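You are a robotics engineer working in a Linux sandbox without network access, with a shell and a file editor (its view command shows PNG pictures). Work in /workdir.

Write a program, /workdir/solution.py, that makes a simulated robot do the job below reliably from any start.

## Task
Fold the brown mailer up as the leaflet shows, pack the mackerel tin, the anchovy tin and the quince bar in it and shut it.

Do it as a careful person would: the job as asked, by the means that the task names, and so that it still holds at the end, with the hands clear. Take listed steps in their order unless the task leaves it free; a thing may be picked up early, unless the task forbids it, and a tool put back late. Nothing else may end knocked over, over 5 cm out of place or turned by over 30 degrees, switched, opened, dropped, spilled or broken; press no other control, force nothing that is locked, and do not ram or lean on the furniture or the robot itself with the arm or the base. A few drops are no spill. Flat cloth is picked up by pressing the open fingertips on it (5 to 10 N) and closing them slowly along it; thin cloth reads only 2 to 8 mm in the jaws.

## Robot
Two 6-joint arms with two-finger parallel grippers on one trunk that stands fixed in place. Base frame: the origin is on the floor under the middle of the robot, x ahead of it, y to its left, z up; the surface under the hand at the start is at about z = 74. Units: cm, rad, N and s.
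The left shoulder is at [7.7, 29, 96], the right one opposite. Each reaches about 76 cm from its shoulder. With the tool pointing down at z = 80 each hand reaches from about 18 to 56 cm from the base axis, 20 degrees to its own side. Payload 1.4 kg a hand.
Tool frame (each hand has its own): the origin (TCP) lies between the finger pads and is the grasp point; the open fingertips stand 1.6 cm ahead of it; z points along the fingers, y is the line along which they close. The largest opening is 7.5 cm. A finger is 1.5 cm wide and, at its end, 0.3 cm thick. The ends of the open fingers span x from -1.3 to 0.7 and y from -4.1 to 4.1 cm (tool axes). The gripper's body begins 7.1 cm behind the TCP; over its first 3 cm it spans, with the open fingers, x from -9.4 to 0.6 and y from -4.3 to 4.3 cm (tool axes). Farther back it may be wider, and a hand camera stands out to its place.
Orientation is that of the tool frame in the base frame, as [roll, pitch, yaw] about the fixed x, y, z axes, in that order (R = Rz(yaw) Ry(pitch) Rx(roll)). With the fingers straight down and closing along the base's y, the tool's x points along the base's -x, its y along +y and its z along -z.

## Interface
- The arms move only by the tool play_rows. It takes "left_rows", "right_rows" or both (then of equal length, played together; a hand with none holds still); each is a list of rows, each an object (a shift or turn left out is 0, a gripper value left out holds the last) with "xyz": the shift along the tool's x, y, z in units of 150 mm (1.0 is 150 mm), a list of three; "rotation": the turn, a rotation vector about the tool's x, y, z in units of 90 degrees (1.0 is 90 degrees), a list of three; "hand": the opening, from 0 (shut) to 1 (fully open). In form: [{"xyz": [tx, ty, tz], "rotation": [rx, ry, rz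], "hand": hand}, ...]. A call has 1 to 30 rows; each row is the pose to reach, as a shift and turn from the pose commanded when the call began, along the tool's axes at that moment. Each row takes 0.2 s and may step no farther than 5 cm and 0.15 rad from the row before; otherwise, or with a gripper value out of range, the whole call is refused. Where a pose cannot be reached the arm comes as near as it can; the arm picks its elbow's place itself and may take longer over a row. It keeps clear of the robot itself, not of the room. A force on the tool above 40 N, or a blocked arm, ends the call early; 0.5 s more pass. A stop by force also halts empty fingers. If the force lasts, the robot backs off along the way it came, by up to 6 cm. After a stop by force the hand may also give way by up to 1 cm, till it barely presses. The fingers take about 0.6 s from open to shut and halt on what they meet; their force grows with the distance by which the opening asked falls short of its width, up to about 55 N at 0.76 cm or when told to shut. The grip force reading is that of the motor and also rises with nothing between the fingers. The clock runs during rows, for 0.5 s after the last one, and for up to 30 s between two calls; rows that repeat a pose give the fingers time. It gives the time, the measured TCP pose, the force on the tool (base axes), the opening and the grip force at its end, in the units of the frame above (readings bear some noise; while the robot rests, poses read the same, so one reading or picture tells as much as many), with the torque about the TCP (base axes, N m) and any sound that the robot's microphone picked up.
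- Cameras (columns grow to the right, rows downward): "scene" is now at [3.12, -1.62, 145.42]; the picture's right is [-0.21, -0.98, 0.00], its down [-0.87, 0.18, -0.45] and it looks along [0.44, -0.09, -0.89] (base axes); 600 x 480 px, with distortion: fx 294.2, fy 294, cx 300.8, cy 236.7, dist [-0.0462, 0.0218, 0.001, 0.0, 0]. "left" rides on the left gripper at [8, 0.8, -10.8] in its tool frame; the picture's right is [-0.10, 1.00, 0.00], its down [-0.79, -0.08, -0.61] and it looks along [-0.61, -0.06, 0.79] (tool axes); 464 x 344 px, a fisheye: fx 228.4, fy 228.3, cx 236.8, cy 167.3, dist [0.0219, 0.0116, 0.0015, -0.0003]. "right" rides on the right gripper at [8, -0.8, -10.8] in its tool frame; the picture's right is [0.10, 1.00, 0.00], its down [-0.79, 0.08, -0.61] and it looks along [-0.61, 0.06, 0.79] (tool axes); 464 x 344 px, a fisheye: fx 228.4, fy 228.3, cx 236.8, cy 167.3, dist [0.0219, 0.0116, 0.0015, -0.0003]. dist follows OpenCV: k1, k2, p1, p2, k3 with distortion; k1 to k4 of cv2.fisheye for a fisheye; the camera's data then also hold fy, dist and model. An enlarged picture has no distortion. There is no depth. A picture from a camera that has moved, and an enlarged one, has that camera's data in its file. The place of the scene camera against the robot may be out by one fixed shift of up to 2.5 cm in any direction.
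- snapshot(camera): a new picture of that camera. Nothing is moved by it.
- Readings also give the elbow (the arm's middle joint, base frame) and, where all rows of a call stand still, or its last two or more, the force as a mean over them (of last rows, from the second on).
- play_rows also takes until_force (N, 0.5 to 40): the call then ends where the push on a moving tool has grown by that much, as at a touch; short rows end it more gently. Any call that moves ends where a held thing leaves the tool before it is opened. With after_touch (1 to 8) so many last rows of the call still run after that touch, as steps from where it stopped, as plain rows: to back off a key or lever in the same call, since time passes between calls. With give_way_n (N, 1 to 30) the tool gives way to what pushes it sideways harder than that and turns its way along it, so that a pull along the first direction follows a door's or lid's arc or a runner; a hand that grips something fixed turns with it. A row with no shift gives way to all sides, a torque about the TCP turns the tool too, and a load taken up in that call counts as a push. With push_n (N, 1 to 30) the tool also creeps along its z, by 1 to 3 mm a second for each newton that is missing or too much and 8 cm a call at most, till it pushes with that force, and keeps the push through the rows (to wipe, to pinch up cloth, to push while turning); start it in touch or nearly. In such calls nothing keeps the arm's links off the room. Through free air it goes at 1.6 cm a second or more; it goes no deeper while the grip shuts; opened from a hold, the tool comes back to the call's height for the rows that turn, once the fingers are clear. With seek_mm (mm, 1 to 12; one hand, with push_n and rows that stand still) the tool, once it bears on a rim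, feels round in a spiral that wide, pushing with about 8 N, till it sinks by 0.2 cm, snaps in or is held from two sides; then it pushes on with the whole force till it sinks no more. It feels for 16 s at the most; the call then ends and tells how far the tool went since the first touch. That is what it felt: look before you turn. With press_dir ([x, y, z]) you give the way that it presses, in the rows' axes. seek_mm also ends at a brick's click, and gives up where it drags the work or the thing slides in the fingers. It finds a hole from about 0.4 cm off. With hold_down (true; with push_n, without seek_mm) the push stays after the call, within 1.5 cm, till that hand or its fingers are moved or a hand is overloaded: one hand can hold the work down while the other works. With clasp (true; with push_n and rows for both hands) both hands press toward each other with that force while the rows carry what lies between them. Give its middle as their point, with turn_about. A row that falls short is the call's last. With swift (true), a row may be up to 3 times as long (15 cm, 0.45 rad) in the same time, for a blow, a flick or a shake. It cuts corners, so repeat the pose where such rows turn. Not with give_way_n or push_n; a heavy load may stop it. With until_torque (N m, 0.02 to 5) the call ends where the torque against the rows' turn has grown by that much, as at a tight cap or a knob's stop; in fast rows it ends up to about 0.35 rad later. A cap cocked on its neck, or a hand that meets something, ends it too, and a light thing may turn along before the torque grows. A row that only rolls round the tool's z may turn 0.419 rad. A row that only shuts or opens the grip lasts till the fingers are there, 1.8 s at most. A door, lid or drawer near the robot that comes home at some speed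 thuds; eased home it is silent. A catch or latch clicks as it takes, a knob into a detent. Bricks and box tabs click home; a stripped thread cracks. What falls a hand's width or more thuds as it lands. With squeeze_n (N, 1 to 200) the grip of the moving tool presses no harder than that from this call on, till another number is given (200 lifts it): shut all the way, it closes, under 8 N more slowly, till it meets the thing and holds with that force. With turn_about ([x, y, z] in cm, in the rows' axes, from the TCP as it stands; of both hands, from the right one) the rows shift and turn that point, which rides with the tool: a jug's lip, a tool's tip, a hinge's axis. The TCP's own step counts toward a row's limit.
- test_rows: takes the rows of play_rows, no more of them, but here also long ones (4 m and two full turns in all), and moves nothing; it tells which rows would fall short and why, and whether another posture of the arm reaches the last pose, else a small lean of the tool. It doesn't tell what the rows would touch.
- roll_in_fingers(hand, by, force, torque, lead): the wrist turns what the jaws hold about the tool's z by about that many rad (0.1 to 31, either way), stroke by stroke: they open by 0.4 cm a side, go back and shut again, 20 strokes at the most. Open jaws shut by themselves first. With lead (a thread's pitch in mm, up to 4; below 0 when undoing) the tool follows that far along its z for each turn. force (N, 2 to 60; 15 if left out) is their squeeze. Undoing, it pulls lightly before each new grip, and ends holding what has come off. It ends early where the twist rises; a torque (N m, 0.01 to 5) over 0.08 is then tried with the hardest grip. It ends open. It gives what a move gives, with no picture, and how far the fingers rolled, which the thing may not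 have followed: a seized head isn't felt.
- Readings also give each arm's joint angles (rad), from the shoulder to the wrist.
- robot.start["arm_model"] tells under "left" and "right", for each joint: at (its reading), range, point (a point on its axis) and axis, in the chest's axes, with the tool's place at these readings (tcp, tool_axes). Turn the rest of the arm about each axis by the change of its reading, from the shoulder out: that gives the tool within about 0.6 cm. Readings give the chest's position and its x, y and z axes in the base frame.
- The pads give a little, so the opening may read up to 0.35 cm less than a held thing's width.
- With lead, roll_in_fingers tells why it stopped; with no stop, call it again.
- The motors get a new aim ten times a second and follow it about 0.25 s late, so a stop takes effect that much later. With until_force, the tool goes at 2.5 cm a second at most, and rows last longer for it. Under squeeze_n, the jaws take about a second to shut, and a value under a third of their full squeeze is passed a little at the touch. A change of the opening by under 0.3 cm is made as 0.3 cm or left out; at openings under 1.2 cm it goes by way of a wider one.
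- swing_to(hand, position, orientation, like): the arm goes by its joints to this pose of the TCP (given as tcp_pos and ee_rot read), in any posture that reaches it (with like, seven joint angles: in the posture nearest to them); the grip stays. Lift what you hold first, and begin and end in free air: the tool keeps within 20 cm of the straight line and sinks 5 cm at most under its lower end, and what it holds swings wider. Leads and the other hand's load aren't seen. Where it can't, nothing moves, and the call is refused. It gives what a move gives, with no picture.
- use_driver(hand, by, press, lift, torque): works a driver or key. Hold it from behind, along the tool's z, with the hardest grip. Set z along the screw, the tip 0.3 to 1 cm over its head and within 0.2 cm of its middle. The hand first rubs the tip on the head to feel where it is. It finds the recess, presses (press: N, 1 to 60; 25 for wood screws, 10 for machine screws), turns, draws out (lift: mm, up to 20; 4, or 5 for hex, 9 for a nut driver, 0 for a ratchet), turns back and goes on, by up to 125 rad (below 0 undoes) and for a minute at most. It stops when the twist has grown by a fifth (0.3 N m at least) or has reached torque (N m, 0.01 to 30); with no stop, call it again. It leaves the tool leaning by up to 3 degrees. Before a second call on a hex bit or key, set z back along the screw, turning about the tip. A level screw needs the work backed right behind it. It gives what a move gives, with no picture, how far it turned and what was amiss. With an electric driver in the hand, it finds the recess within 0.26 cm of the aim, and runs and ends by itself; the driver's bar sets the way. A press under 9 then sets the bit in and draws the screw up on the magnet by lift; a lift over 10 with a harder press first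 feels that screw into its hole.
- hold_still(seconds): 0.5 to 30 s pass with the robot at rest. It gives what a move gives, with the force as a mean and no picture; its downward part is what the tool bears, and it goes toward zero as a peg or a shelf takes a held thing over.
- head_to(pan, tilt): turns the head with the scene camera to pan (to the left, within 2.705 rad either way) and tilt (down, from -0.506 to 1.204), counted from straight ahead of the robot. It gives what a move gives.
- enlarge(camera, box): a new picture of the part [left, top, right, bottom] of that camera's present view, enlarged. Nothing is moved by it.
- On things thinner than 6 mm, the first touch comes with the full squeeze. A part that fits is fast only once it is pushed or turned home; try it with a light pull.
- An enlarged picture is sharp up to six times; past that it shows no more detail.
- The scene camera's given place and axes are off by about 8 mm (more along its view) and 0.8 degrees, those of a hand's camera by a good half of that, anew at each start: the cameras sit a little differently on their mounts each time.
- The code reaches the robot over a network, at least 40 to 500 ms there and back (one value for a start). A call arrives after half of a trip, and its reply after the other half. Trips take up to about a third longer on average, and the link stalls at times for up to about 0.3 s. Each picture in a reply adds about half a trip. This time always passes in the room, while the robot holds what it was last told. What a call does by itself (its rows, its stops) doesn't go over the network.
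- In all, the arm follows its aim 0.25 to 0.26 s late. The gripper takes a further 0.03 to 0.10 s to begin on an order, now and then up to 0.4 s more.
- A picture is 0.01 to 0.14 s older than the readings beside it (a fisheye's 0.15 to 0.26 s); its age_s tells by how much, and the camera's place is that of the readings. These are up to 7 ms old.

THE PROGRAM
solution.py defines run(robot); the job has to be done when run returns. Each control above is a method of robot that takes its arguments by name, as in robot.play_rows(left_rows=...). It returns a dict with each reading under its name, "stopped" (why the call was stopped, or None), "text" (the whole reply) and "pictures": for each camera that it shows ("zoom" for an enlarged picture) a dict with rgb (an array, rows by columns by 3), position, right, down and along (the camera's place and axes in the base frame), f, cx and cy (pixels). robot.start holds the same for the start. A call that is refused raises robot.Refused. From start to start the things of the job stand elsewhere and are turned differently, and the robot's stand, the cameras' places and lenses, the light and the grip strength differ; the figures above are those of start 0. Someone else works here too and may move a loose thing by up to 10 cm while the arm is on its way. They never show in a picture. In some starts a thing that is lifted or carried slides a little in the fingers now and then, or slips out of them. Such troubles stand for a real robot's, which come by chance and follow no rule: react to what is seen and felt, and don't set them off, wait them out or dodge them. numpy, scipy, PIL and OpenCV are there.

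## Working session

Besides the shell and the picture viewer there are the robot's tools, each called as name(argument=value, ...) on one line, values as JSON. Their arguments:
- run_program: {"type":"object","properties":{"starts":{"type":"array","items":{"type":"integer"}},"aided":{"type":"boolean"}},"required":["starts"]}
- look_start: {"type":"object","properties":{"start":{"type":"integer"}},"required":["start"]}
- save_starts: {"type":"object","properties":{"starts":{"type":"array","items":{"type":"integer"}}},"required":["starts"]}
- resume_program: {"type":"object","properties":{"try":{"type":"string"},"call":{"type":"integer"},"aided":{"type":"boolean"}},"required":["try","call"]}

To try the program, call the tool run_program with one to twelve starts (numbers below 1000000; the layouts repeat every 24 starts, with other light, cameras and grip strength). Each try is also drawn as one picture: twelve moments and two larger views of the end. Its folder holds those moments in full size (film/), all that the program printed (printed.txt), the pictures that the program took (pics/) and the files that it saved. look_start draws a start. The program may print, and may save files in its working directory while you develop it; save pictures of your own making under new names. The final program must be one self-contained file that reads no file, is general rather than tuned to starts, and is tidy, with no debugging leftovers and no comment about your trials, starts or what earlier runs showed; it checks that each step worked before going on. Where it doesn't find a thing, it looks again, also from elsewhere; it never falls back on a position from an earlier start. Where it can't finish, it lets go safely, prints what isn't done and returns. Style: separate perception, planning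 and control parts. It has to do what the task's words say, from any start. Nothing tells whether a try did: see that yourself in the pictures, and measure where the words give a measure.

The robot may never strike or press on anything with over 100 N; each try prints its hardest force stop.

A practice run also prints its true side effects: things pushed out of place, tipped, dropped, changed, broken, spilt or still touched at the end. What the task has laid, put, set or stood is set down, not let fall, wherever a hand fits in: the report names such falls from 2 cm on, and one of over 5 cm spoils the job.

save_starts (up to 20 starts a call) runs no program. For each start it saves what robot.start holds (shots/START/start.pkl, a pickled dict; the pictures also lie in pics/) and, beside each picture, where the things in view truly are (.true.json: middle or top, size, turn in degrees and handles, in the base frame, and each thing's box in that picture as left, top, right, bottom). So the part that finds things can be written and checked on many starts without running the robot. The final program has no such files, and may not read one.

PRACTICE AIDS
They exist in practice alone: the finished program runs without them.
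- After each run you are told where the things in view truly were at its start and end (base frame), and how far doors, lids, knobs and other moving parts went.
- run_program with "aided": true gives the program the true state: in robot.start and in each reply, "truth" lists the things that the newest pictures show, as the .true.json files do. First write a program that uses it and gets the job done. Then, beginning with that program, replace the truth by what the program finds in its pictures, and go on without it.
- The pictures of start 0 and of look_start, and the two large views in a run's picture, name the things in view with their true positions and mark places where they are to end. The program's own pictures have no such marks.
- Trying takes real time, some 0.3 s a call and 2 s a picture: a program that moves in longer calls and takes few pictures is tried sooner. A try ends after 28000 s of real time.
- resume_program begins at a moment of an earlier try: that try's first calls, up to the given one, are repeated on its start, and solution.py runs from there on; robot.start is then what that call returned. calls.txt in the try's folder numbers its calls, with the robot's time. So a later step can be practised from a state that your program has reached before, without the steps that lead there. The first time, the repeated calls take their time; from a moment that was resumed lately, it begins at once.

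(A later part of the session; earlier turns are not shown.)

```bash
cd /workdir && cat src/3_plan.py
```

```text
# ======================================================================================
# Planning
# ======================================================================================

@dataclass(frozen=True)
class Aim:
    """A point of the tool is to be at a place and push there with a force. No opening keeps the last one."""
    point: np.ndarray
    rotation: np.ndarray
    force: tuple = (0, 0, 0)
    opening: float = None
    tool_point: tuple = tuple(FINGERTIP)

    @property
    def position(self):
        return self.point - self.rotation @ self.tool_point

    def but(self, **changes):
        return replace(self, **{'opening': None, **changes})

    def slack(self, opening=None):
        return self.but(force=(0, 0, 0), opening=opening)

    def shifted(self, by, opening=None):
        return replace(self.slack(opening), point=self.point + by)

    def drawn_back(self, distance, opening=None):
        return self.shifted(-distance * self.rotation[:, 2], opening)

    def toward(self, goal, part):
        start = self.position + self.rotation @ goal.tool_point
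        return replace(goal, point=start + part * (goal.point - start),
                       rotation=self.rotation @ turned(*part * turn_vector(self.rotation.T @ goal.rotation)),
                       force=np.add(np.multiply(1 - part, self.force), np.multiply(part, goal.force)),
                       opening=self.opening if goal.opening is None else goal.opening)


@dataclass
class Move:
    """Aims for one hand or both, passed in step with each other."""
    paths: dict
    step: float = 2.0      # cm a row
    turn: float = 8.0      # degrees a row
    wait: int = 0          # rows at rest at the end
    squeeze: float = None  # limit of the grip's force from here on
    insist: float = 0.0    # the first hand's last push may grow to this force while the hand lags
    firm: bool = False     # a stop by force only ends the move
    holds: tuple = None    # what must be in the fingers afterwards: name, least and most width


FULL_SQUEEZE = 200
PAD = 0.1  # from a fingertip's pad to its middle
FLAT_POSE = np.array([41.0, 12.0, 180.0])     # the front wall lies before the left hand
PRESSING_POSE = np.array([38.5, 20.0, 173.0])  # the left wrist can press that wall right over
LID_POSE = np.array([38.0, 7.0, 180.0])       # the right hand reaches under the lid
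HALFWAY_POSE = np.array([39.0, 3.0, -120.0])  # the left hand hands over to the right one
WORK_POSE = np.array([39.0, 0.0, -90.0])      # the front wall faces the robot
SHUTTING_POSE = np.array([42.5, 0.0, -80.0])  # the right wrist can follow the lid down


class Frame:
    """The mailer's frame. For its left side it is mirrored, so that one plan serves both sides:
    the hand `near` works at +x and the hand `far` comes from -x."""

    def __init__(self, pose, side='right'):
        self.near, self.far = side, OTHER[side]
        self.origin = np.array([pose[0], pose[1], TABLE])
        self.axes = turned(z=pose[2]) @ np.diag([-SIDE[side], 1, 1])
        self.tool_mirror = np.diag([1, -SIDE[side], 1])

    def tilted(self, tilt):
        """The frame of a base that is lifted at its front."""
        frame = copy.copy(self)
        frame.origin, frame.axes = self.origin + 6.4 * cos_sin(tilt)[1] * UP, self.axes @ turned(x=-tilt)
        return frame

    def point(self, x, y, z=0.0):
        return self.origin + self.axes @ (x, y, z)

    def local(self, point):
        return self.axes.T @ (point - self.origin)

    def aim(self, point, rotation, force=(0, 0, 0), opening=None, tool_point=FINGERTIP):
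        return Aim(self.point(*point), self.axes @ rotation @ self.tool_mirror, self.axes @ force, opening,
                   self.tool_mirror @ tool_point)


def finger(offset):
    """The tool point at the tip of a finger that stands this far along the tool's y."""
    return FINGERTIP + (0, offset, 0)


def feasible(hand, aim, margin=0.1):
    joints = inverse_kinematics(hand, aim.position, aim.rotation)
    return joint_margin(joints) > margin and joints[2] > 0.65 and body_gap(*arm_spheres(hand, joints)) > 1.3


def rest_aim(hand):
    return Aim(np.array([27.0, 42.0 * SIDE[hand], 94.0]), leaning(0, 0, 180))


def plan_rest(*hands):
    yield Move({hand: [rest_aim(hand)] for hand in hands or SIDE}, step=4.5)


def plan_press(hand, aim, above):
    """Sets the shut fingers down and lets the force of the aim grow."""
    yield Move({hand: [aim.shifted(above * UP, 0), aim.shifted(1.7 * UP)]}, step=4)
    yield Move({hand: [aim.but(force=-4 * UP), aim]}, step=0.8)


def plan_lift_off(hand, aim, distance=6):
    yield Move({hand: [aim.slack(), aim.shifted(UP), aim.shifted(UP).drawn_back(distance)]})


def plan_let_go(hand, aim, opening=3.3, distance=9):
    yield Move({hand: [aim.slack()] + [aim.slack(opening)] * 3 + [aim.drawn_back(distance)]}, squeeze=FULL_SQUEEZE)


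def calibration_aims(hand, mailer, count=13):
    """Postures in free air, as unlike each other as can be, from which the hand's camera shows the blank."""
    target, options = Frame(mailer.pose).point(*PIVOT), []
    for x, y, z, tilt, toward, camera in itertools.product(
            (35, 45), (2, 16), (83, 89), (15, 35, 55), (80, 130, 180), range(0, 360, 45)):
        aim = Aim(np.array([x, y * SIDE[hand], z]), leaning(tilt, toward * SIDE[hand], camera))
        sight = aim.rotation.T @ (target - aim.position) - (8, 0, -10.8)
        if unit(sight) @ (-0.7, 0, 0.71) > 0.7 and feasible(hand, aim, 0.15):
            joints = inverse_kinematics(hand, aim.position, aim.rotation)
            centres, radii = arm_spheres(hand, joints)
            if (centres[:, 2] - radii).min() > TABLE + 6 and (centres[:, 0] + radii).max() < 57:
                options.append((unit(sight) @ (-0.45, 0, 0.89), joints * (1, 1, 1, 1, 2, 0.7), aim))
    chosen = [max(options, key=lambda option: option[0])]
    while len(chosen) < count:
        chosen.append(max(options, key=lambda option: option[0] ** 3 * min(np.linalg.norm(option[1] - other[1])
                                                                           for other in chosen)))
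    return [aim for _, _, aim in sorted(chosen, key=lambda option: option[1][5])]


# ---- Moving the goods. A place is x, y and yaw; a grip is x, y, the camera's side and the lean toward it.

PACKING_LEAN = 25
LEANS = (PACKING_LEAN, 12, 0, 38, -12)
GRASP_HEIGHT = 0.35


def on_table(place, height=0.0):
    return np.array([place[0], place[1], TABLE + height])


def hand_for(place):
    return 'left' if place[1] > 0 else 'right'


def reach_to(place):
    return math.dist(place[:2], shoulder(hand_for(place))[:2])


def homeward(hand, place):
    return heading_of(shoulder(hand) - on_table(place))


def grasp_aim(grip, lift=0.0):
    return Aim(on_table(grip, GRASP_HEIGHT + lift), leaning(grip[3], grip[2], grip[2]))


def width_of(good):
    return good.name, good.width - 0.5, good.width + 0.3


def grip_on(hand, place, leans=LEANS):
    """A grip across a good at this place; None if the hand cannot take it there."""
    headings = sorted((place[2], place[2] + 180), key=lambda heading: abs(wrap(heading - homeward(hand, place))))
    for heading, lean in itertools.product(headings, leans):
        grip = np.array([*place[:2], heading, lean])
        if all(feasible(hand, grasp_aim(grip, lift).drawn_back(back)) for lift, back in ((0, 0), (4, 0), (0, 5), (0, 10))):
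            return grip
    return None


def fits_grip(place, grip):
    return place is not None and math.dist(place[:2], grip[:2]) < 2 and abs(wrap(2 * (place[2] - grip[2]))) < 24


def out_of_the_way(place):
    """Whether a good lies outside the room that the blank and the hands sweep."""
    pivot = Frame(FLAT_POSE).point(*PIVOT)
    nearest = pivot[0], np.clip(place[1], pivot[1] - 10, pivot[1])
    return math.dist(place[:2], nearest) > BLANK_RADIUS + 7 and abs(place[1]) > 27


def clearance(place, mailer, others):
    """How far a good's middle would be from the mailer and from the rim of other goods."""
    card = np.linalg.norm(cut_edges(mailer)[0][:, :2] - place[:2], axis=1).min()
    middle = math.dist(place[:2], mailer.pose[:2]) - 10
    return min([card, middle] + [math.dist(place[:2], other[:2]) - 5 for other in others])


def parking_place(place, mailer, others, lean=None):
    """A free place out of the way, within easy reach, for a good that is gripped with a lean or else slid."""
    hand, sliding = hand_for(place), lean is None

    def merit(spot):
        way = np.linspace(place[:2], spot[:2], 9)[2 if sliding else 8:]
        room = [min(clearance(point, mailer, others), 7.5) for point in way]
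        aside = not sliding and out_of_the_way(spot * (1, 0.94, 1))
        return 10 * room[-1] + 6 * min(room) - math.dist(place[:2], spot[:2]) + 25 * aside

    def within_reach(spot):
        if sliding:
            short = spot[:2] - 2.5 * level(spot[2])[:2]
            return all(grip_on(hand, (*short, place[2] + turn)) is not None for turn in (-10, 10))
        return grip_on(hand, spot, [lean]) is not None and grip_on(hand, spot, [PACKING_LEAN]) is not None

    spots = [np.array([x, y * SIDE[hand], homeward(hand, (x, y * SIDE[hand]))])
             for x in range(39, 64 if sliding else 52, 3) for y in range(12 if sliding else 39, 52, 3)]
    for spot in sorted(spots, key=merit, reverse=True):
        if math.dist(spot[:2], place[:2]) > 3 * sliding and within_reach(spot):
            return spot
    raise Mishap('there is no room to put a good aside')


def sliding_aim(hand, good, place):
    """Shut fingers on a good's top, the camera to one side so that the hand can lean far back."""
    toward = homeward(hand, place)
    rotation = leaning(np.interp(reach_to(place), (36, 54, 64, 72, 76), (0, 25, 42, 58, 68)), toward, toward - 90 * SIDE[hand])
    return Aim(on_table(place, good.height), rotation, -min(good.squeeze - 0.5, 7) * UP)


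def plan_slide(hand, good, place, goal):
    """Draws a good toward a goal with a fingertip on the far rim of its top. The fingertip creeps, and
    at the near rim it would tip the good over, so the stroke is short."""
    way = unit(on_table(goal) - on_table(place))
    to_rim = 1 / max(np.abs(cos_sin(heading_of(way) - place[2])) / (good.length / 2 - 0.4, good.width / 2 - 0.4))
    behind = max(part * to_rim for part in (0, 0.4, 0.7, 1) if not part or reach_to(on_table(place) - part * to_rim * way) < 73)
    stroke = min(math.dist(place[:2], goal[:2]) + 1, 1.5 * (behind + to_rim - 0.6) + 1)
    aims = [sliding_aim(hand, good, on_table(place) + (part * stroke - behind) * way) for part in (0, 0.5, 1)]
    yield from plan_press(hand, aims[0], 4)
    yield Move({hand: [aim.but(force=aim.force + 2.5 * way) for aim in aims[1:]]}, step=0.8)
    yield Move({hand: [aims[-1].slack(), aims[-1].shifted(7 * UP)]})


def plan_approach(hand, grip):
    yield Move({hand: [grasp_aim(grip).drawn_back(10, FULL_OPENING)]}, step=4.5)


def plan_straddle(hand, grip):
    """The open fingers come just below a good's top, where they would press only lightly if it had been moved."""
    yield Move({hand: [grasp_aim(grip, 3.5)] * 2 + [grasp_aim(grip, 1.3)]}, step=1)


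def plan_grasp(hand, good, grip):
    aim = grasp_aim(grip)
    yield Move({hand: [aim.but(force=-2 * UP)]}, step=1)
    yield Move({hand: [aim.but(opening=good.width + 1.2)]}, squeeze=good.squeeze)
    yield Move({hand: [aim.but(opening=0)]}, wait=18, holds=width_of(good))


def plan_carry(hand, good, grip, goal, others):
    """Carries a good low over the table, turning it the way that the wrist can go."""
    way = np.linspace(grip[:2], goal[:2], 8)
    rolls = np.linspace(*(wrap(end[2] - homeward(hand, end)) for end in (grip, goal)), 8)
    lift = 4 if any(np.linalg.norm(way - other[:2], axis=1).min() < 12 for other in others) else 2
    yield Move({hand: [grasp_aim(grip, lift)]}, step=1, holds=width_of(good))
    yield Move({hand: [grasp_aim((*at, homeward(hand, at) + roll, grip[3]), lift) for at, roll in zip(way, rolls)]},
               step=2.5, holds=width_of(good))


def plan_set_down(hand, good, aim):
    yield Move({hand: [aim.shifted(UP), aim.but(force=-3 * UP)]}, step=1)
    yield Move({hand: [aim.slack(good.width + 0.9)] * 4 + [aim.shifted(3 * UP)]}, squeeze=FULL_SQUEEZE)
    yield Move({hand: [aim.shifted(7 * UP).drawn_back(3)]})


def beside_box(hand, pose):
    """The grip with which a good waits before it is lifted over the side wall."""
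    return np.array([*Frame(pose, hand).point(17.5, -0.5)[:2], pose[2] - 90, PACKING_LEAN])


def plan_into_box(hand, good, pose, spot):
    """Lifts a good over the side wall and sets it down with the grip at `spot` of the box."""
    def at(short, lift):
        return grasp_aim((*Frame(pose).point(spot[0], spot[1] - short)[:2], pose[2] - 90, PACKING_LEAN), lift)

    yield Move({hand: [grasp_aim(beside_box(hand, pose), 8), at(0.9, 8)]}, step=3, holds=width_of(good))
    yield Move({hand: [at(0.5, 5)]}, step=1)
    yield from plan_set_down(hand, good, at(0, spot[2]))


# ---- Sliding the flat blank

FINGER_SPOTS = [(0, -9), (0, 9.5), (0, 19), (0, 28)] + [(m * x, y) for m in (1, -1) for x, y in (
    (7, -9.5), (12.5, -9.3), (12.5, 9.3), (7.5, 3.5), (7.5, -3.5), (13.5, 3.5), (13.5, -3.5), (20.5, 3), (20.5, -3),
    (7, 9.5), (6.5, 16), (6.5, 22), (5, 28))]


def reaching(hand, point):
    """The hand leaning toward its shoulder, the more the farther off the point is."""
    far = math.dist(shoulder(hand)[:2], point[:2])
    return leaning(min(np.interp(far, (40, 54, 64), (12, 35, 45)), 3 * (point[0] - 31)), *2 * [homeward(hand, point)])


def poses_between(pose, goal, part, count):
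    """Poses for part of the way to a goal, turning about the pivot."""
    start, end = (np.append(Frame(p).point(*PIVOT)[:2], pose[2] + wrap(p[2] - pose[2])) for p in (pose, goal))
    return [np.append(Frame(p).point(*-PIVOT)[:2], p[2]) for p in np.linspace(start, start + part * (end - start), count)]


def sliding_tracks(pose, goal):
    """Tracks for two fingertips, far apart on the blank, that take it as far as they can toward a goal."""
    if np.linalg.norm(Frame(pose).point(*PIVOT) - Frame(goal).point(*PIVOT)) > 9:
        goal = np.append(Frame(goal).point(*PIVOT)[:2] - (turned(z=pose[2]) @ PIVOT)[:2], pose[2])
    turn, options = abs(wrap(goal[2] - pose[2])), []
    for part in np.array([1, 0.75, 0.5, 0.3]) * min(1.25, 75 / max(turn, 1)):
        frames = [Frame(p) for p in poses_between(pose, goal, part, 2 + int(turn * part / 12))]
        tracks = [np.array([frame.point(*spot, CARD) for frame in frames]) for spot in FINGER_SPOTS]
        left, right = ([track for track in tracks if 30 < track[:, 0].min() and track[:, 0].max() < 54
                        and (track[:, 1] * SIDE[hand]).min() > -6
                        and all(feasible(hand, Aim(p, reaching(hand, p))) for p in track[[0, -1]])] for hand in SIDE)
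        options += [(part * min(np.linalg.norm(a[0] - b[0]), 34) ** 1.5, {'left': a, 'right': b})
                    for a, b in itertools.product(left, right) if (a[:, 1] - b[:, 1]).min() > 15]
< truncated lines 321-490 >
...]}, step=3)
    yield Move({frame.near: [at(angle, 1.5) for angle in np.linspace(-25, 175, 11)]})
    yield Move({frame.near: [at(angle) for angle in (150, 125, 100, 75)] + [at(60, z=8, radius=7)]}, step=2.5)


def plan_right_wall(frame, end, wall):
    """The fingers' slanted edges stroke an ear down by its top, which sets the ear's wall upright."""
    def at(angle, press=0.0, pull=0.0, above=0.0):
        c, s = cos_sin(angle)
        y = 6.4 + 5.9 * c - 3.3 * s
        opening = min(FULL_OPENING, y + 0.3)
        return frame.aim((10.6, END[end] * (y - opening / 2 - 0.2), 5.9 * s + 3.3 * c + above), leaning(45, 0, 180),
                         (0, -END[end] * pull, -press), opening, (-2.7, 0, -0.55))

    yield Move({frame.near: [at(wall, above=4), at(wall, above=1.5)]}, step=3, wait=1)
    yield Move({frame.near: [at(wall, 4)]}, step=0.6)
    yield Move({frame.near: [at(angle, 5, 1) for angle in np.linspace(wall, 95, 7)[1:]]})
    yield Move({frame.near: [at(85, above=0.5), at(80, above=4)]}, step=1.5)


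def side_aim(frame, x, z, tilt, force=(0, 0), opening=0.0, pad=0.0, back=22.0, y=-1.0):
    """At a side wall, leaning outward by `tilt` and away from the lid by `back`. The place is that of
    the outer fingertip if `pad` is -1, of the inner one if it is 1."""
    return frame.aim((x, y, z), turned(y=tilt) @ leaning(back, -90, -90), (force[0], 0, force[1]), opening,
                     finger(pad * opening / 2))


def raising_aim(frame, angle):
    """Under the unbent side. At first its edge rests on the fingers' flank; later their tip bears on it."""
    (c, s), (flank_c, flank_s) = cos_sin(angle), cos_sin(max(angle, 44))
    depth, tilt, back = (np.interp(angle, (45, 80), ends) for ends in ((2.7, 3.3), (58, 45), (5, 22)))
    return side_aim(frame, 10.33 + 13.2 * c - depth * flank_c + 0.35 * flank_s,
                    0.15 + 13.2 * s - depth * flank_s - 0.35 * flank_c, tilt, (-1.5 * s, 1.5 * c), back=back)


def plan_lift_side(frame):
    """The far hand tilts the box by its front wall; the near one slips under the flat side and bends it
    up so far that its edge stays clear of the table."""
    grip, corner = front_grip(frame, 88), frame.point(-23, 6.4)
    tilt = frame.axes @ turned(x=-7) @ turned(y=-7) @ frame.axes.T
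    tilted = grip.but(point=corner + tilt @ (grip.point - corner), rotation=tilt @ grip.rotation, force=2 * UP)
    yield Move({frame.near: [side_aim(frame, 28, 11, 40, back=5)]}, step=4)
    yield Move({frame.far: [grip, tilted]}, step=1, holds=FRONT_WALL)
    yield Move({frame.near: [side_aim(frame, x, 1.1, 58, back=5, y=-2.5) for x in (27, 20.3)]}, step=3)
    yield Move({frame.far: [grip, front_grip(frame, 90, press=12)]}, step=1, holds=FRONT_WALL)
    yield Move({frame.near: [raising_aim(frame, angle) for angle in (15, 28, 40, 18)]
                + [side_aim(frame, 27, 3, 55, back=5), side_aim(frame, 27, 12, 40, back=5)]})


def plan_turn_side_over(frame):
    """Raises the outer wall and bends the inner one over the ears."""
    def braced(force):
        return front_grip(frame, 90).but(force=frame.axes @ (force, 0, -15))

    def over(angle, push):
        c, s = cos_sin(angle)
        radius = np.interp(angle, (45, 90), (3.1, 5.4))
        return side_aim(frame, 10.33 - radius * s + 0.35 * c, 6.45 + radius * c + 0.2 * s, 45 - angle / 6,
                        (-push * c - s, -push * s), np.interp(angle, (20, 60, 90), (0, 6, 6.6)), 1)

    yield Move({frame.near: [side_aim(frame, x, z, tilt, back=5) for x, z, tilt in ((28, 11, 40), (27, 1, 58), (21, 1, 58))],
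                frame.far: [braced(0)]}, step=3)
    yield Move({frame.near: [raising_aim(frame, angle) for angle in range(15, 91, 15)]})
    yield Move({frame.near: [over(0, 4), over(15, 7), over(30, 6)], frame.far: [braced(5)]}, step=1)
    yield Move({frame.near: [over(angle, 7 - angle / 30) for angle in (45, 60, 75, 90)], frame.far: [braced(0)]}, step=1)


def plan_regain_side(frame, outer):
    """For a side that has sprung back half rolled: the outer finger pushes the outer wall upright again."""
    def at(angle, push=0.0):
        c, s = cos_sin(angle)
        return side_aim(frame, 10.48 + 4.8 * c, max(4.8 * s, 0.5), np.interp(angle, (60, 90), (56, 42)),
                        (-push * s, push * c), FULL_OPENING, -1, np.interp(angle, (45, 80), (5, 22)))

    start = at(outer - 20)
    yield Move({frame.near: [start.drawn_back(9).shifted(5 * UP, FULL_OPENING), start.shifted(frame.axes @ (5, 0, 1)), start],
                frame.far: [front_grip(frame, 90, press=15)]}, step=3)
    yield Move({frame.near: [at(angle, 3.5) for angle in np.linspace(outer, 90, 5)]}, step=1, insist=7)


def plan_roll_side_down(frame):
    """Rolls the inner wall down between the two fingers."""
    def down(angle):
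        c, s = cos_sin(angle)
        tilt = np.interp(angle, (0, 70), (30, 0))
        opening = (4.9 * c + 0.85 + 0.1 * s) / cos_sin(tilt)[0]
        return side_aim(frame, 10.48, 6.4 - 4.9 * s - opening * cos_sin(tilt)[1], tilt,
                        (-2, -np.interp(angle, (0, 55, 75), (4, 2.5, 7))), opening, -1)

    yield Move({frame.near: [down(angle) for angle in (0, 15, 30, 42, 52, 60)]}, step=0.5, turn=3)
    yield Move({frame.near: [down(angle) for angle in (66, 70, 74, 78, 82, 86)]}, wait=1)


def plan_lock_side(frame, squeeze):
    """Squeezes the double wall low down until its tabs are over the slots, and rubs them down into these."""
    def shut(z, press):
        return side_aim(frame, 10, z, 0, (-1, -press))

    def loose(z, lift=0):
        return side_aim(frame, 10.48, z, 0, (-1.5, lift), 1.6, -1)

    yield Move({frame.near: [shut(1.8, 0)]}, wait=6, squeeze=squeeze, holds=('double wall', 0.65, 2.5))
    yield Move({frame.near: [shut(1.3, 16), shut(1, 26)]}, step=0.7, wait=2, firm=True)
    yield Move({frame.near: [shut(1.3, 0), loose(1.3), loose(1.3), loose(2.2, 3)]}, step=0.7)


def plan_leave_side(frame):
    """Opens wide, for a side that has not locked springs out against the fingers."""
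    aim = side_aim(frame, 10.5, 2.5, 0, opening=FULL_OPENING)
    yield Move({frame.near: [aim] * 4 + [aim.drawn_back(10)]}, squeeze=FULL_SQUEEZE)


def ridge_aim(frame, press, y=0.0):
    """The fingers' slanted edges on a rolled side's top."""
    return frame.aim((10, y, 6.7), leaning(45, 0, 180), (0, 0, -press), 0, (-2.2, 0, -0.05))


def plan_press_ridge(frame):
    aim = ridge_aim(frame, 25)
    yield Move({frame.near: [aim.shifted(5 * UP, 0), aim.shifted(1.5 * UP)]}, step=4)
    yield Move({frame.near: [aim]}, step=0.7, wait=2, firm=True)
    yield from plan_lift_off(frame.near, aim)


# ---- The lid

PINCHING_LID = leaning(60, 0, 182)
LID_AND_WING = ('lid with its wing', 0.38, 1.6)
LID_ON_FINGER, LID_FOR_TUCKING = 77, 52


def wing_aim(frame, angle, push=0.0, radius=3.7, height=4.85, opening=None, lid=0.0):
    """The front finger on the outside of a wing, that high up the lid; the other finger passes behind the lid."""
    c, s = cos_sin(angle)
    along, outside, swung = np.array([c, -s, 0]), np.array([s, c, 0]), turned(x=lid)
    if opening is None:
        opening = np.interp(angle, (0, 60, 100, 150), (0, 6, 6, 4))
    rotation = turned(z=np.interp(angle, (40, 120), (-20, 0))) @ leaning(60, 0, np.interp(angle, (60, 140), (205, 182)))
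    return frame.aim((9.2, 6.4, 6.45) + swung @ (height * UP + radius * along + 0.3 * outside), swung @ rotation,
                     push * swung @ (0.2 * along - outside), opening, finger(-opening / 2))


def plan_hold_packed_box(frame):
    """The far hand holds the front wall by its top, above the goods."""
    yield from plan_grip_front(frame.far, frame, Mailer(front=90), press=15, radius=4.2, opening=2.4)


def plan_fold_wing(frame, wing):
    """Pushes a wing round from the angle at which it stands, and squeezes it flat against the lid."""
    def at(angle, push=0.0, **kwargs):
        return wing_aim(frame, angle, push * (wing < 15 or angle > wing + 20), **kwargs)

    yield Move({frame.near: [at(0, radius=11, height=8.5), at(-25, radius=9, height=6.5), at(-35, radius=4.7)]}, step=3)
    for angles, push, most in (((-5, 10, 25, 40), 4.5, 11), ((60,), 4.2, 7), ((80,), 4, 7), ((100, 115, 130, 145), 3.5, 7)):
        yield Move({frame.near: [at(angle, push) for angle in angles]}, step=1, insist=most)
    yield Move({frame.near: [at(160, radius=3.3, opening=1.9), at(180, radius=2.5, opening=0)]}, wait=15, squeeze=30,
               holds=LID_AND_WING)


def plan_leave_wing(frame):
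    yield Move({frame.near: [wing_aim(frame, angle, radius=radius, opening=opening) for angle, radius, opening in (
        (160, 3, 2.3), (140, 3.7, 4.5), (120, 4, 6.8), (85, 5, 6.8), (45, 9, 6.8))]}, step=0.8, squeeze=FULL_SQUEEZE)


def plan_take_lid(frame):
    """Moves the right hand's hold on the lid and its flattened wing farther from the hinge."""
    yield Move({'right': [wing_aim(frame, angle, 0, radius, height, opening) for angle, radius, height, opening in (
        (160, 3, 4.85, 2.3), (135, 3.8, 4.85, 4.5), (135, 3.8, 8.85, 4.5), (160, 3.5, 8.35, 1.9), (180, 3.3, 8.15, 0))]},
               step=1, wait=4, squeeze=FULL_SQUEEZE, holds=LID_AND_WING)
    yield Move({'right': [lid_hold(frame, 0)]})
    yield from plan_let_go('left', front_grip(frame, 90, 4.2), 2, 6)


def plan_retake_lid(frame, lid):
    """Takes a lid that has sprung back ajar, while the left fingers stand beside the box as a stop."""
    stop = frame.aim((-11.3, -1, 2.5), leaning(20, 180, 180), opening=0)
    yield Move({'left': [stop.drawn_back(12, 0), stop.shifted(frame.axes @ (-2, 0, 0)), stop]}, step=3)
    beside = wing_aim(frame, 80, 0, 3.4, 9.5, 6, lid)
    yield Move({'right': [beside.drawn_back(8, 6), beside]}, step=3)
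    yield Move({'right': [wing_aim(frame, angle, push, 3.6, height, opening, lid) for angle, push, height, opening in (
        (135, 2.5, 9, 4.5), (160, 2.5, 8.5, 1.9), (180, 0, 8.3, 0))], 'left': [stop.but(force=frame.axes @ (1.5, 0, 0))]},
               step=1, wait=4, squeeze=FULL_SQUEEZE, holds=LID_AND_WING)
    yield Move({'left': [stop, stop.drawn_back(12)], 'right': [lid_hold(frame, lid)]})


def lid_hold(frame, angle, press=8.0, brace=0.0, opening=None, x=6.2, through=0.0):
    """The right hand's hold on the lid. It presses `through` the place that far from the hinge."""
    c, s = cos_sin(angle)
    return frame.aim((x, 6.4 - through * s, 6.45 + through * c), turned(x=angle) @ PINCHING_LID, (0, -brace, -press),
                     opening, FINGERTIP - (7.9 - through) * PINCHING_LID.T @ UP)


def flap_aim(frame, lid, flap, push=0.0, radius=3.6, gap=0.0, x=-1.5):
    """The left hand's shut fingers on the outside of the tuck flap. They push a little toward its
    edge, for a fingertip that slips toward the crease loses its lever."""
    (c, s), (flap_c, flap_s) = cos_sin(lid), cos_sin(lid + flap)
    along, outside = np.array([0, -flap_s, flap_c]), np.array([0, flap_c, flap_s])
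    point = np.array([x, 6.4 - 12.44 * s, 6.45 + 12.44 * c]) + radius * along + (0.45 + gap) * outside
    return frame.aim(point, turned(x=np.interp(lid + flap, (135, 189), (0, 35))) @ leaning(50, 180, 180),
                     push * (0.25 * along - outside), 0)


def lid_top_aim(frame, hand, along, lid, press=0.0):
    c, s = cos_sin(lid)
    x, toward, camera = (-3, 180, 250) if hand == 'left' else (5, 0, -70)
    return frame.aim((x, 6.4 - along * s, 6.7 + along * c), leaning(35, toward, camera), (0, 0, -press), 0)


def plan_lower_lid(frame, lid):
    """Bends the lid down until the finger under it rests on the side wall."""
    yield Move({'left': [flap_aim(frame, 60, 0, gap=3, x=-20)]}, step=3)
    yield Move({'right': [lid_hold(frame, angle, 7) for angle in range(10, 71, 10) if angle > lid]
                + [lid_hold(frame, LID_ON_FINGER, 8, through=6)]}, holds=LID_AND_WING)


def plan_crease_flap(frame, flap):
    """Bends a flap that is still straight down in front of the box, and raises the lid until its edge clears the wall."""
    def at(angle, push=0.0, gap=0.0, lid=LID_ON_FINGER):
        return flap_aim(frame, lid, angle, push, 3.9, gap)

    yield Move({'left': [at(0, gap=3)]}, step=3)
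    if flap < 20:
        for angle, push in ((4, 1.5), (17, 6), (30, 6), (45, 6), (62, 6)):
            yield Move({'left': [at(angle, push)]}, step=1, insist=1.8 * push)
        yield Move({'left': [at(40), at(10, gap=1)]})
    yield Move({'right': [lid_hold(frame, lid, 5) for lid in (65, 50)], 'left': [at(10, 0, 1.5, lid) for lid in (65, 50)]},
               holds=LID_AND_WING)


def plan_tuck_flap(frame, flap):
    """Folds the flap past the square and keeps it so while the lid comes down, until its edge is inside."""
    for angle, push in [(flap + 10, 1)] + [(angle, 6) for angle in (55, 70, 85, 100, 120) if angle > flap + 20]:
        yield Move({'left': [flap_aim(frame, LID_FOR_TUCKING + 2, angle, push, 4)], 'right': [lid_hold(frame, 50, 7, angle / 25)]},
                   step=1, insist=push + 3)
    lids = (56, 62, 68, 74)
    yield Move({'left': [flap_aim(frame, lid, 118, 5.5, 3.3) for lid in lids], 'right': [lid_hold(frame, lid, 8, 5) for lid in lids]},
               step=1)


def plan_press_lid_home(frame):
    """The left hand holds the box down by its hinge while the right one slips out and presses the lid shut."""
    holding, front = lid_top_aim(frame, 'left', 1.8, 75, 10), lid_top_aim(frame, 'right', 10, 75)
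    yield Move({'left': [flap_aim(frame, 73, 100, radius=3), flap_aim(frame, 73, 98, radius=3, gap=2),
                         flap_aim(frame, 65, 50, radius=3, gap=2), lid_top_aim(frame, 'left', 10, 75).shifted(3 * UP)],
                'right': [lid_hold(frame, 74, 5)]})
    yield from plan_press('left', holding, 2.5)
    yield Move({'right': [lid_hold(frame, 72, 0)] + [lid_hold(frame, 72, 0, opening=1.5)] * 2 + [lid_hold(frame, 72, 0, x=15)],
                'left': [holding.but(force=frame.axes @ (-3, 0, -10))]}, squeeze=FULL_SQUEEZE)
    yield Move({'right': [front.shifted(frame.axes @ (10, 0, 4), 0), front.shifted(3 * UP)]}, step=3)
    yield Move({'right': [lid_top_aim(frame, 'right', 10, lid, press) for lid, press in ((75, 2), (83, 5), (91, 12))],
                'left': [lid_top_aim(frame, 'left', 1.8, 90, 4)]}, step=1, wait=2)
    yield from plan_lift_off('left', lid_top_aim(frame, 'left', 1.8, 90))
    yield from plan_lift_off('right', lid_top_aim(frame, 'right', 10, 90))


def plan_push_lid_down(frame, lid):
    """For a lid whose flap is inside already."""
    yield from plan_press('right', lid_top_aim(frame, 'right', 10, lid, 3), 4)
    yield Move({'right': [lid_top_aim(frame, 'right', 10, 91, 12)]}, step=1, wait=2)
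    yield from plan_lift_off('right', lid_top_aim(frame, 'right', 10, 90))


def side_view_aim(frame):
    """From here the left hand's camera shows the lid against the table."""
    return frame.aim((-19, -1, 24), leaning(40, 180, 180), opening=FULL_OPENING)
```

```bash
cd /workdir && cat src/4_arms.py
```

```text
# ======================================================================================
# Control
# ======================================================================================

class Arms:
    """Plays moves. The joints are springs, so a force is had by commanding past the aim."""

    ROW_SHIFT, ROW_TURN, ROWS_A_CALL = 4.8, 8.3, 30

    def __init__(self, robot):
        self.robot = robot
        self.readings = robot.start
        self.errors = {hand: ArmErrors(hand) for hand in SIDE}
        self.commanded = {hand: self.read_pose(hand) for hand in SIDE}
        self.aims = {hand: self.present_aim(hand) for hand in SIDE}
        self.relaxed = set()
        self.clicks = 0

    def call(self, name, **arguments):
        try:
            reply = getattr(self.robot, name)(**arguments)
        except self.robot.Refused as refusal:
            raise Mishap(f'{name} was refused: {refusal}') from refusal
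        if 'left_tcp_pos' in reply:
            self.readings = reply
        self.clicks += str(reply.get('heard')).count('click')
        return reply

    def read_pose(self, hand):
        return (np.array(self.readings[f'{hand}_tcp_pos'], float),
                Rotation.from_euler('xyz', self.readings[f'{hand}_ee_rot']).as_matrix())

    def joints(self, hand):
        joints = inverse_kinematics(hand, *self.read_pose(hand))
        return np.delete(self.readings[f'{hand}_joint angles'], 2) if joints is None else joints

    def opening(self, hand):
        return self.readings[f'{hand}_grip_width']

    def present_aim(self, hand):
        position, rotation = self.errors[hand].true_pose(self.joints(hand))
        return Aim(position + rotation @ FINGERTIP, rotation)

    def lag(self, hand):
        """How far a hand has stayed behind its aim, in the direction in which it pushes."""
        aim, present = self.aims[hand], self.present_aim(hand)
        return (aim.point - present.position - present.rotation @ aim.tool_point) @ unit(aim.force)

    def joints_for(self, hand, aim):
        """The joint angles to command for an aim."""
        errors = self.errors[hand]
        joints = errors.joints_for(aim.position, aim.rotation)
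        if joint_margin(joints) < -0.2:
            raise Mishap(f'the {hand} hand cannot reach {np.round(aim.point, 1)}')
        axes, points, _, _ = joint_chain(hand, joints + errors.offsets)
        give = np.cross(axes, aim.point - errors.shift - points) @ aim.force / JOINT_STIFFNESS
        for share in (1, 0.8, 0.6, 0.4, 0.2):
            command = np.clip(joints + share * give, JOINT_LOW + 0.01, JOINT_HIGH - 0.01)
            if not give.any() or body_gap(*arm_spheres(hand, command)) > 1:
                break
        return command

    def command_for(self, hand, aim):
        return forward_kinematics(hand, self.joints_for(hand, aim))

    @staticmethod
    def rows_needed(starts, ends, shift, turn):
        return max([1] + [math.ceil(max(np.linalg.norm(end[0] - starts[hand][0]) / shift,
                                        np.linalg.norm(turn_vector(starts[hand][1].T @ end[1])) / turn))
                          for hand, end in ends.items()])

    def swing(self, hand, aim):
        joints = self.joints_for(hand, aim)
        position, rotation = forward_kinematics(hand, joints)
        reply = self.call('swing_to', hand=hand, position=position.tolist(), like=np.insert(joints, 2, 0).tolist(),
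                          orientation=Rotation.from_matrix(rotation).as_euler('xyz').tolist())
        self.commanded[hand], self.aims[hand] = (position, rotation), aim
        self.check(reply)

    def note_stop(self):
        """After a stop, both hands are commanded to where they are, so that they press no more."""
        self.commanded = {hand: self.read_pose(hand) for hand in SIDE}
        self.relaxed = {hand for hand in SIDE if np.any(self.aims[hand].force)}

    def check(self, reply):
        if reply['stopped'] or 'out of reach' in reply['text']:
            self.note_stop()
            raise Mishap(reply['stopped'] or 'a hand fell short of its aim')

    def rows_of(self, move):
        """A move cut into rows, each an aim for every hand that takes part."""
        rows, last = [], {hand: self.aims[hand].but() for hand in move.paths}
        for index in range(max(map(len, move.paths.values()))):
            goals = {hand: path[min(index, len(path) - 1)] for hand, path in move.paths.items()}
            count = self.rows_needed(*({hand: self.command_for(hand, aims[hand]) for hand in goals} for aims in (last, goals)),
                                     move.step, move.turn)
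            rows += [{hand: last[hand].toward(goal, row / count) for hand, goal in goals.items()}
                     for row in range(1, count + 1)]
            last = rows[-1]
        return rows + rows[-1:] * move.wait

    def as_row(self, hand, position, rotation, opening):
        origin, axes = self.commanded[hand]
        row = {'xyz': (axes.T @ (position - origin) / 15).tolist(), 'rotation': (turn_vector(axes.T @ rotation) / 90).tolist()}
        return row if opening is None else {**row, 'hand': min(float(opening) / FULL_OPENING, 1.0)}

    def play_some(self, rows, move):
        """Plays as many of a move's rows as one call takes, and gives the rest."""
        rows = [{**{hand: self.aims[hand].but() for hand in self.relaxed}, **row} for row in rows]
        hands, poses, used = list(rows[0]), [self.commanded], [0]
        while used[-1] < len(rows) and len(poses) <= self.ROWS_A_CALL:
            goals = {hand: self.command_for(hand, aim) for hand, aim in rows[used[-1]].items()}
            count = self.rows_needed(poses[-1], goals, self.ROW_SHIFT, self.ROW_TURN)
            steps = {hand: Aim(*poses[-1][hand][:2]).toward(Aim(*goal), 1 / count) for hand, goal in goals.items()}
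            poses.append({hand: (step.point, step.rotation, rows[used[-1]][hand].opening) for hand, step in steps.items()})
            used.append(used[-1] + (count == 1))
        arguments = {f'{hand}_rows': [self.as_row(hand, *pose[hand]) for pose in poses[1:]] for hand in hands}
        if move.squeeze:
            arguments['squeeze_n'] = move.squeeze
        reply = self.call('play_rows', **arguments)
        stop, self.relaxed = reply['stopped'] or '', set()
        if 'left the tool' in stop:
            # Card that gives way at the fingers stops a call, too. What has to be held is checked afterwards.
            self.note_stop()
            stopped_in = next((int(word) for word in stop.split() if word.isdigit()), 1)
            return rows[used[min(stopped_in, len(used) - 1) - 1]:]
        for hand in hands:
            self.commanded[hand], self.aims[hand] = poses[-1][hand][:2], rows[max(used[-1] - 1, 0)][hand]
        if stop and move.firm:
            self.aims.update({hand: self.aims[hand].slack() for hand in move.paths})
            self.note_stop()
            return []
        self.check(reply)
        return rows[used[-1]:]

    def play(self, move):
        if self.relaxed - set(move.paths) and move.squeeze:
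            self.play(Move({hand: [self.aims[hand].but()] for hand in self.relaxed}))
        rows = self.play_some(self.rows_of(move), move)
        for _ in range(len(rows) + 5):
            rows = rows and self.play_some(rows, replace(move, squeeze=None))
        if rows:
            raise Mishap('a move keeps being stopped')
        hand = next(iter(move.paths))
        while 0 < np.linalg.norm(self.aims[hand].force) < move.insist and self.lag(hand) > 0.7:
            aim = self.aims[hand]
            self.play(Move({hand: [aim.but(force=aim.force + 1.5 * unit(aim.force))]}, step=0.7))
        if move.holds and not self.holds(hand, move.holds):
            raise Mishap(f'the {hand} fingers stand {self.opening(hand)} cm apart, which does not fit the {move.holds[0]}')

    def holds(self, hand, thing):
        _, least, most = thing
        return least <= self.opening(hand) <= most

    def run(self, *plans):
        for move in itertools.chain(*plans):
            self.play(move)

    def withdraw(self):
        """Lets go, backs off along the fingers and takes both hands to rest. A hold on the box is given up last."""
        self.aims, self.relaxed = {hand: self.present_aim(hand) for hand in SIDE}, set()
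        for hand in sorted(SIDE, key=lambda hand: (0.1 < self.opening(hand) < 0.75, -self.aims[hand].point[2])):
            here = self.aims[hand]
            if math.dist(here.point, rest_aim(hand).point) > 3:
                opening = np.interp(self.opening(hand), (0.08, 0.1, 0.75, 0.8), (0, 2.2, 2.7, 6.8))
                clear = here.shifted(0.5 * UP).drawn_back(10)
                for move in (Move({hand: [here.but(opening=opening)]}, wait=4, squeeze=FULL_SQUEEZE), Move({hand: [clear]}),
                             Move({hand: [clear.shifted((2, 10 * SIDE[hand], 4))]}, step=3)):
                    try:
                        self.play(move)
                    except Mishap as mishap:
                        print(f'While backing off: {mishap}')
            self.swing(hand, rest_aim(hand))


class Eyes:
    """Takes pictures, corrects the cameras' places, and looks again where it does not find a thing."""

    HEAD_TILT = 1.05

    def __init__(self, arms):
        self.arms = arms
        self.correction = np.zeros(6)
        self.wide = None

    def picture(self, name, **arguments):
        pictures = self.arms.call(name, **arguments)['pictures']
        return View(pictures['zoom' if name == 'enlarge' else arguments['camera']])

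    def turn_head(self, pan=0.0):
        self.arms.call('head_to', pan=pan, tilt=self.HEAD_TILT)
        self.wide = self.picture('snapshot', camera='scene')

    def hide_arm(self, view, hand, fingers_only=False):
        errors = self.arms.errors[hand]
        centres, radii = arm_spheres(hand, self.arms.joints(hand) + errors.offsets, self.arms.opening(hand))
        chosen = radii < (0.5 if fingers_only else np.inf)
        view.cover(centres[chosen] + errors.shift, radii[chosen])

    def scene_view(self, points=None, margin=0):
        """The whole picture of the head's camera, or enlarged the part within `margin` pixels of some points."""
        if points is None:
            view = self.picture('snapshot', camera='scene')
        else:
            pixels = self.wide.pixels(np.atleast_2d(points))
            reach = min(np.ptp(pixels, axis=0).max() / 2 + margin, 200)
            middle = np.clip((pixels.min(0) + pixels.max(0)) / 2, reach, self.wide.size - reach)
            view = self.picture('enlarge', camera='scene', box=[int(edge) for edge in (*(middle - reach), *(middle + reach))])
        view.place = nudged(view.place, self.correction)
        for hand in SIDE:
            self.hide_arm(view, hand)
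        return view

    def hand_view(self, hand):
        """A picture of a hand's camera, and where that camera is read to sit on the tool."""
        view = self.picture('snapshot', camera=hand)
        mount = mount_of(view, *self.arms.read_pose(hand))
        view.place = hand_camera_place(self.arms.errors[hand], self.arms.joints(hand), mount)
        return view, mount

    def search(self, name, locate):
        """What `locate` finds in the head's view, else in the hands' views, else with the head turned."""
        found = locate(self.scene_view())
        for hand in SIDE:
            if found is None:
                found = locate(self.hand_view(hand)[0])
        for hand in SIDE:
            if found is None:
                self.arms.swing(hand, rest_aim(hand).shifted((0, -24 * SIDE[hand], 8)))
                self.turn_head(0.6 * SIDE[hand])
                found = locate(self.scene_view())
                self.arms.swing(hand, rest_aim(hand))
                self.turn_head()
        if found is None:
            raise Mishap(f'the {name} is nowhere to be seen')
        return found

    def find_blank(self):
        return self.search('flat mailer', locate_blank)

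    def find_good(self, good):
        place = self.search(good.name, lambda view: locate_good(view, good))
        closer = self.good_near(good, place)
        return place if closer is None else closer

    def good_near(self, good, place, hand=None, floor=0.0):
        view = self.hand_view(hand)[0] if hand else self.scene_view(on_table(place), 80)
        found = locate_good(view, good, place, floor)
        return locate_glaring_good(view, good, place) if found is None and hand else found

    def mailer_view(self, guesses, unsure):
        """An enlarged picture that holds the mailer, however the unsure creases stand."""
        shapes = guesses + [guesses[0].but(dict.fromkeys(unsure, 0))]
        return self.scene_view(np.vstack([cut_edges(shape)[0] for shape in shapes]), 20)

    def follow_mailer(self, guesses, unsure):
        """Fits the mailer where it is guessed to be or, if it is not there, wherever it lies on the table."""
        evidence = CardEvidence(self.mailer_view(guesses, unsure), guesses[0])
        found = fit_mailer(evidence, guesses, unsure)
        if evidence.misfit(found) > 25:
            wide = CardEvidence(self.scene_view(), found)
            found = fit_mailer(wide, [found] + [one for shape in guesses for one in likely_placings(wide, shape)], unsure)
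            evidence = CardEvidence(self.mailer_view([found], unsure), found)
            found = fit_mailer(evidence, [found], unsure)
        if evidence.misfit(found) > 90:
            raise Mishap('the mailer is not to be seen in any shape that it should have')
        return found

    def follow_lid(self, mailer):
        """Measures the lid and its flap from the side. From above, a lid that is ajar looks much like a shut one."""
        self.arms.play(Move({'left': [side_view_aim(Frame(mailer.pose))]}, step=4.5, wait=2))
        view = self.hand_view('left')[0]
        self.hide_arm(view, 'right')
        self.hide_arm(view, 'left', fingers_only=True)
        self.arms.run(plan_rest('left'))
        guesses = [mailer.but({'lid': lid, 'flap': flap, 'right wing': 100}) for lid, flap in ((90, 90), (55, 10), (55, 60))]
        found = fit_mailer(CardEvidence(view, mailer), guesses, ('lid', 'flap'))
        return mailer.but({crease: found[crease] for crease in ('lid', 'flap', 'right wing')})

    def calibrate(self):
        """Measures the errors of both arms and of the head's camera on the flat blank, and gives the blank."""
        self.correction = np.zeros(6)
        blank = self.find_blank()
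        middle, sightings = Frame(blank.pose).point(*PIVOT), {hand: [] for hand in SIDE}
        before = self.scene_view(middle, 125)
        place, share = camera_over_blank(before, blank, before.place)
        for hand in SIDE:
            self.arms.errors[hand] = ArmErrors(hand)
            for aim in calibration_aims(hand, blank):
                self.arms.swing(hand, aim)
                view, mount = self.hand_view(hand)
                seen, fitting = camera_over_blank(view, blank, swivel_onto_blank(view, blank))
                if fitting > 0.3:
                    sightings[hand].append(Sighting(view, self.arms.joints(hand), mount, seen))
            self.arms.swing(hand, rest_aim(hand))
        later, later_share = camera_over_blank(self.scene_view(middle, 125), blank, place)
        rim = rim_of(blank)[0]
        if min(share, later_share) < 0.45 or abs(before.pixels(rim, later) - before.pixels(rim, place)).max() > 2.5:
            raise Mishap('the blank has not lain still in plain view')
        if min(map(len, sightings.values())) < 4:
            raise Mishap("a hand's camera has not shown the blank well")
        self.arms.errors, pose = fit_arm_errors(sightings, blank.pose)
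        self.correction = place_change(before.place, carried_along(place, blank.pose, pose))
        return Mailer(zip(('x', 'y', 'yaw'), pose))
```

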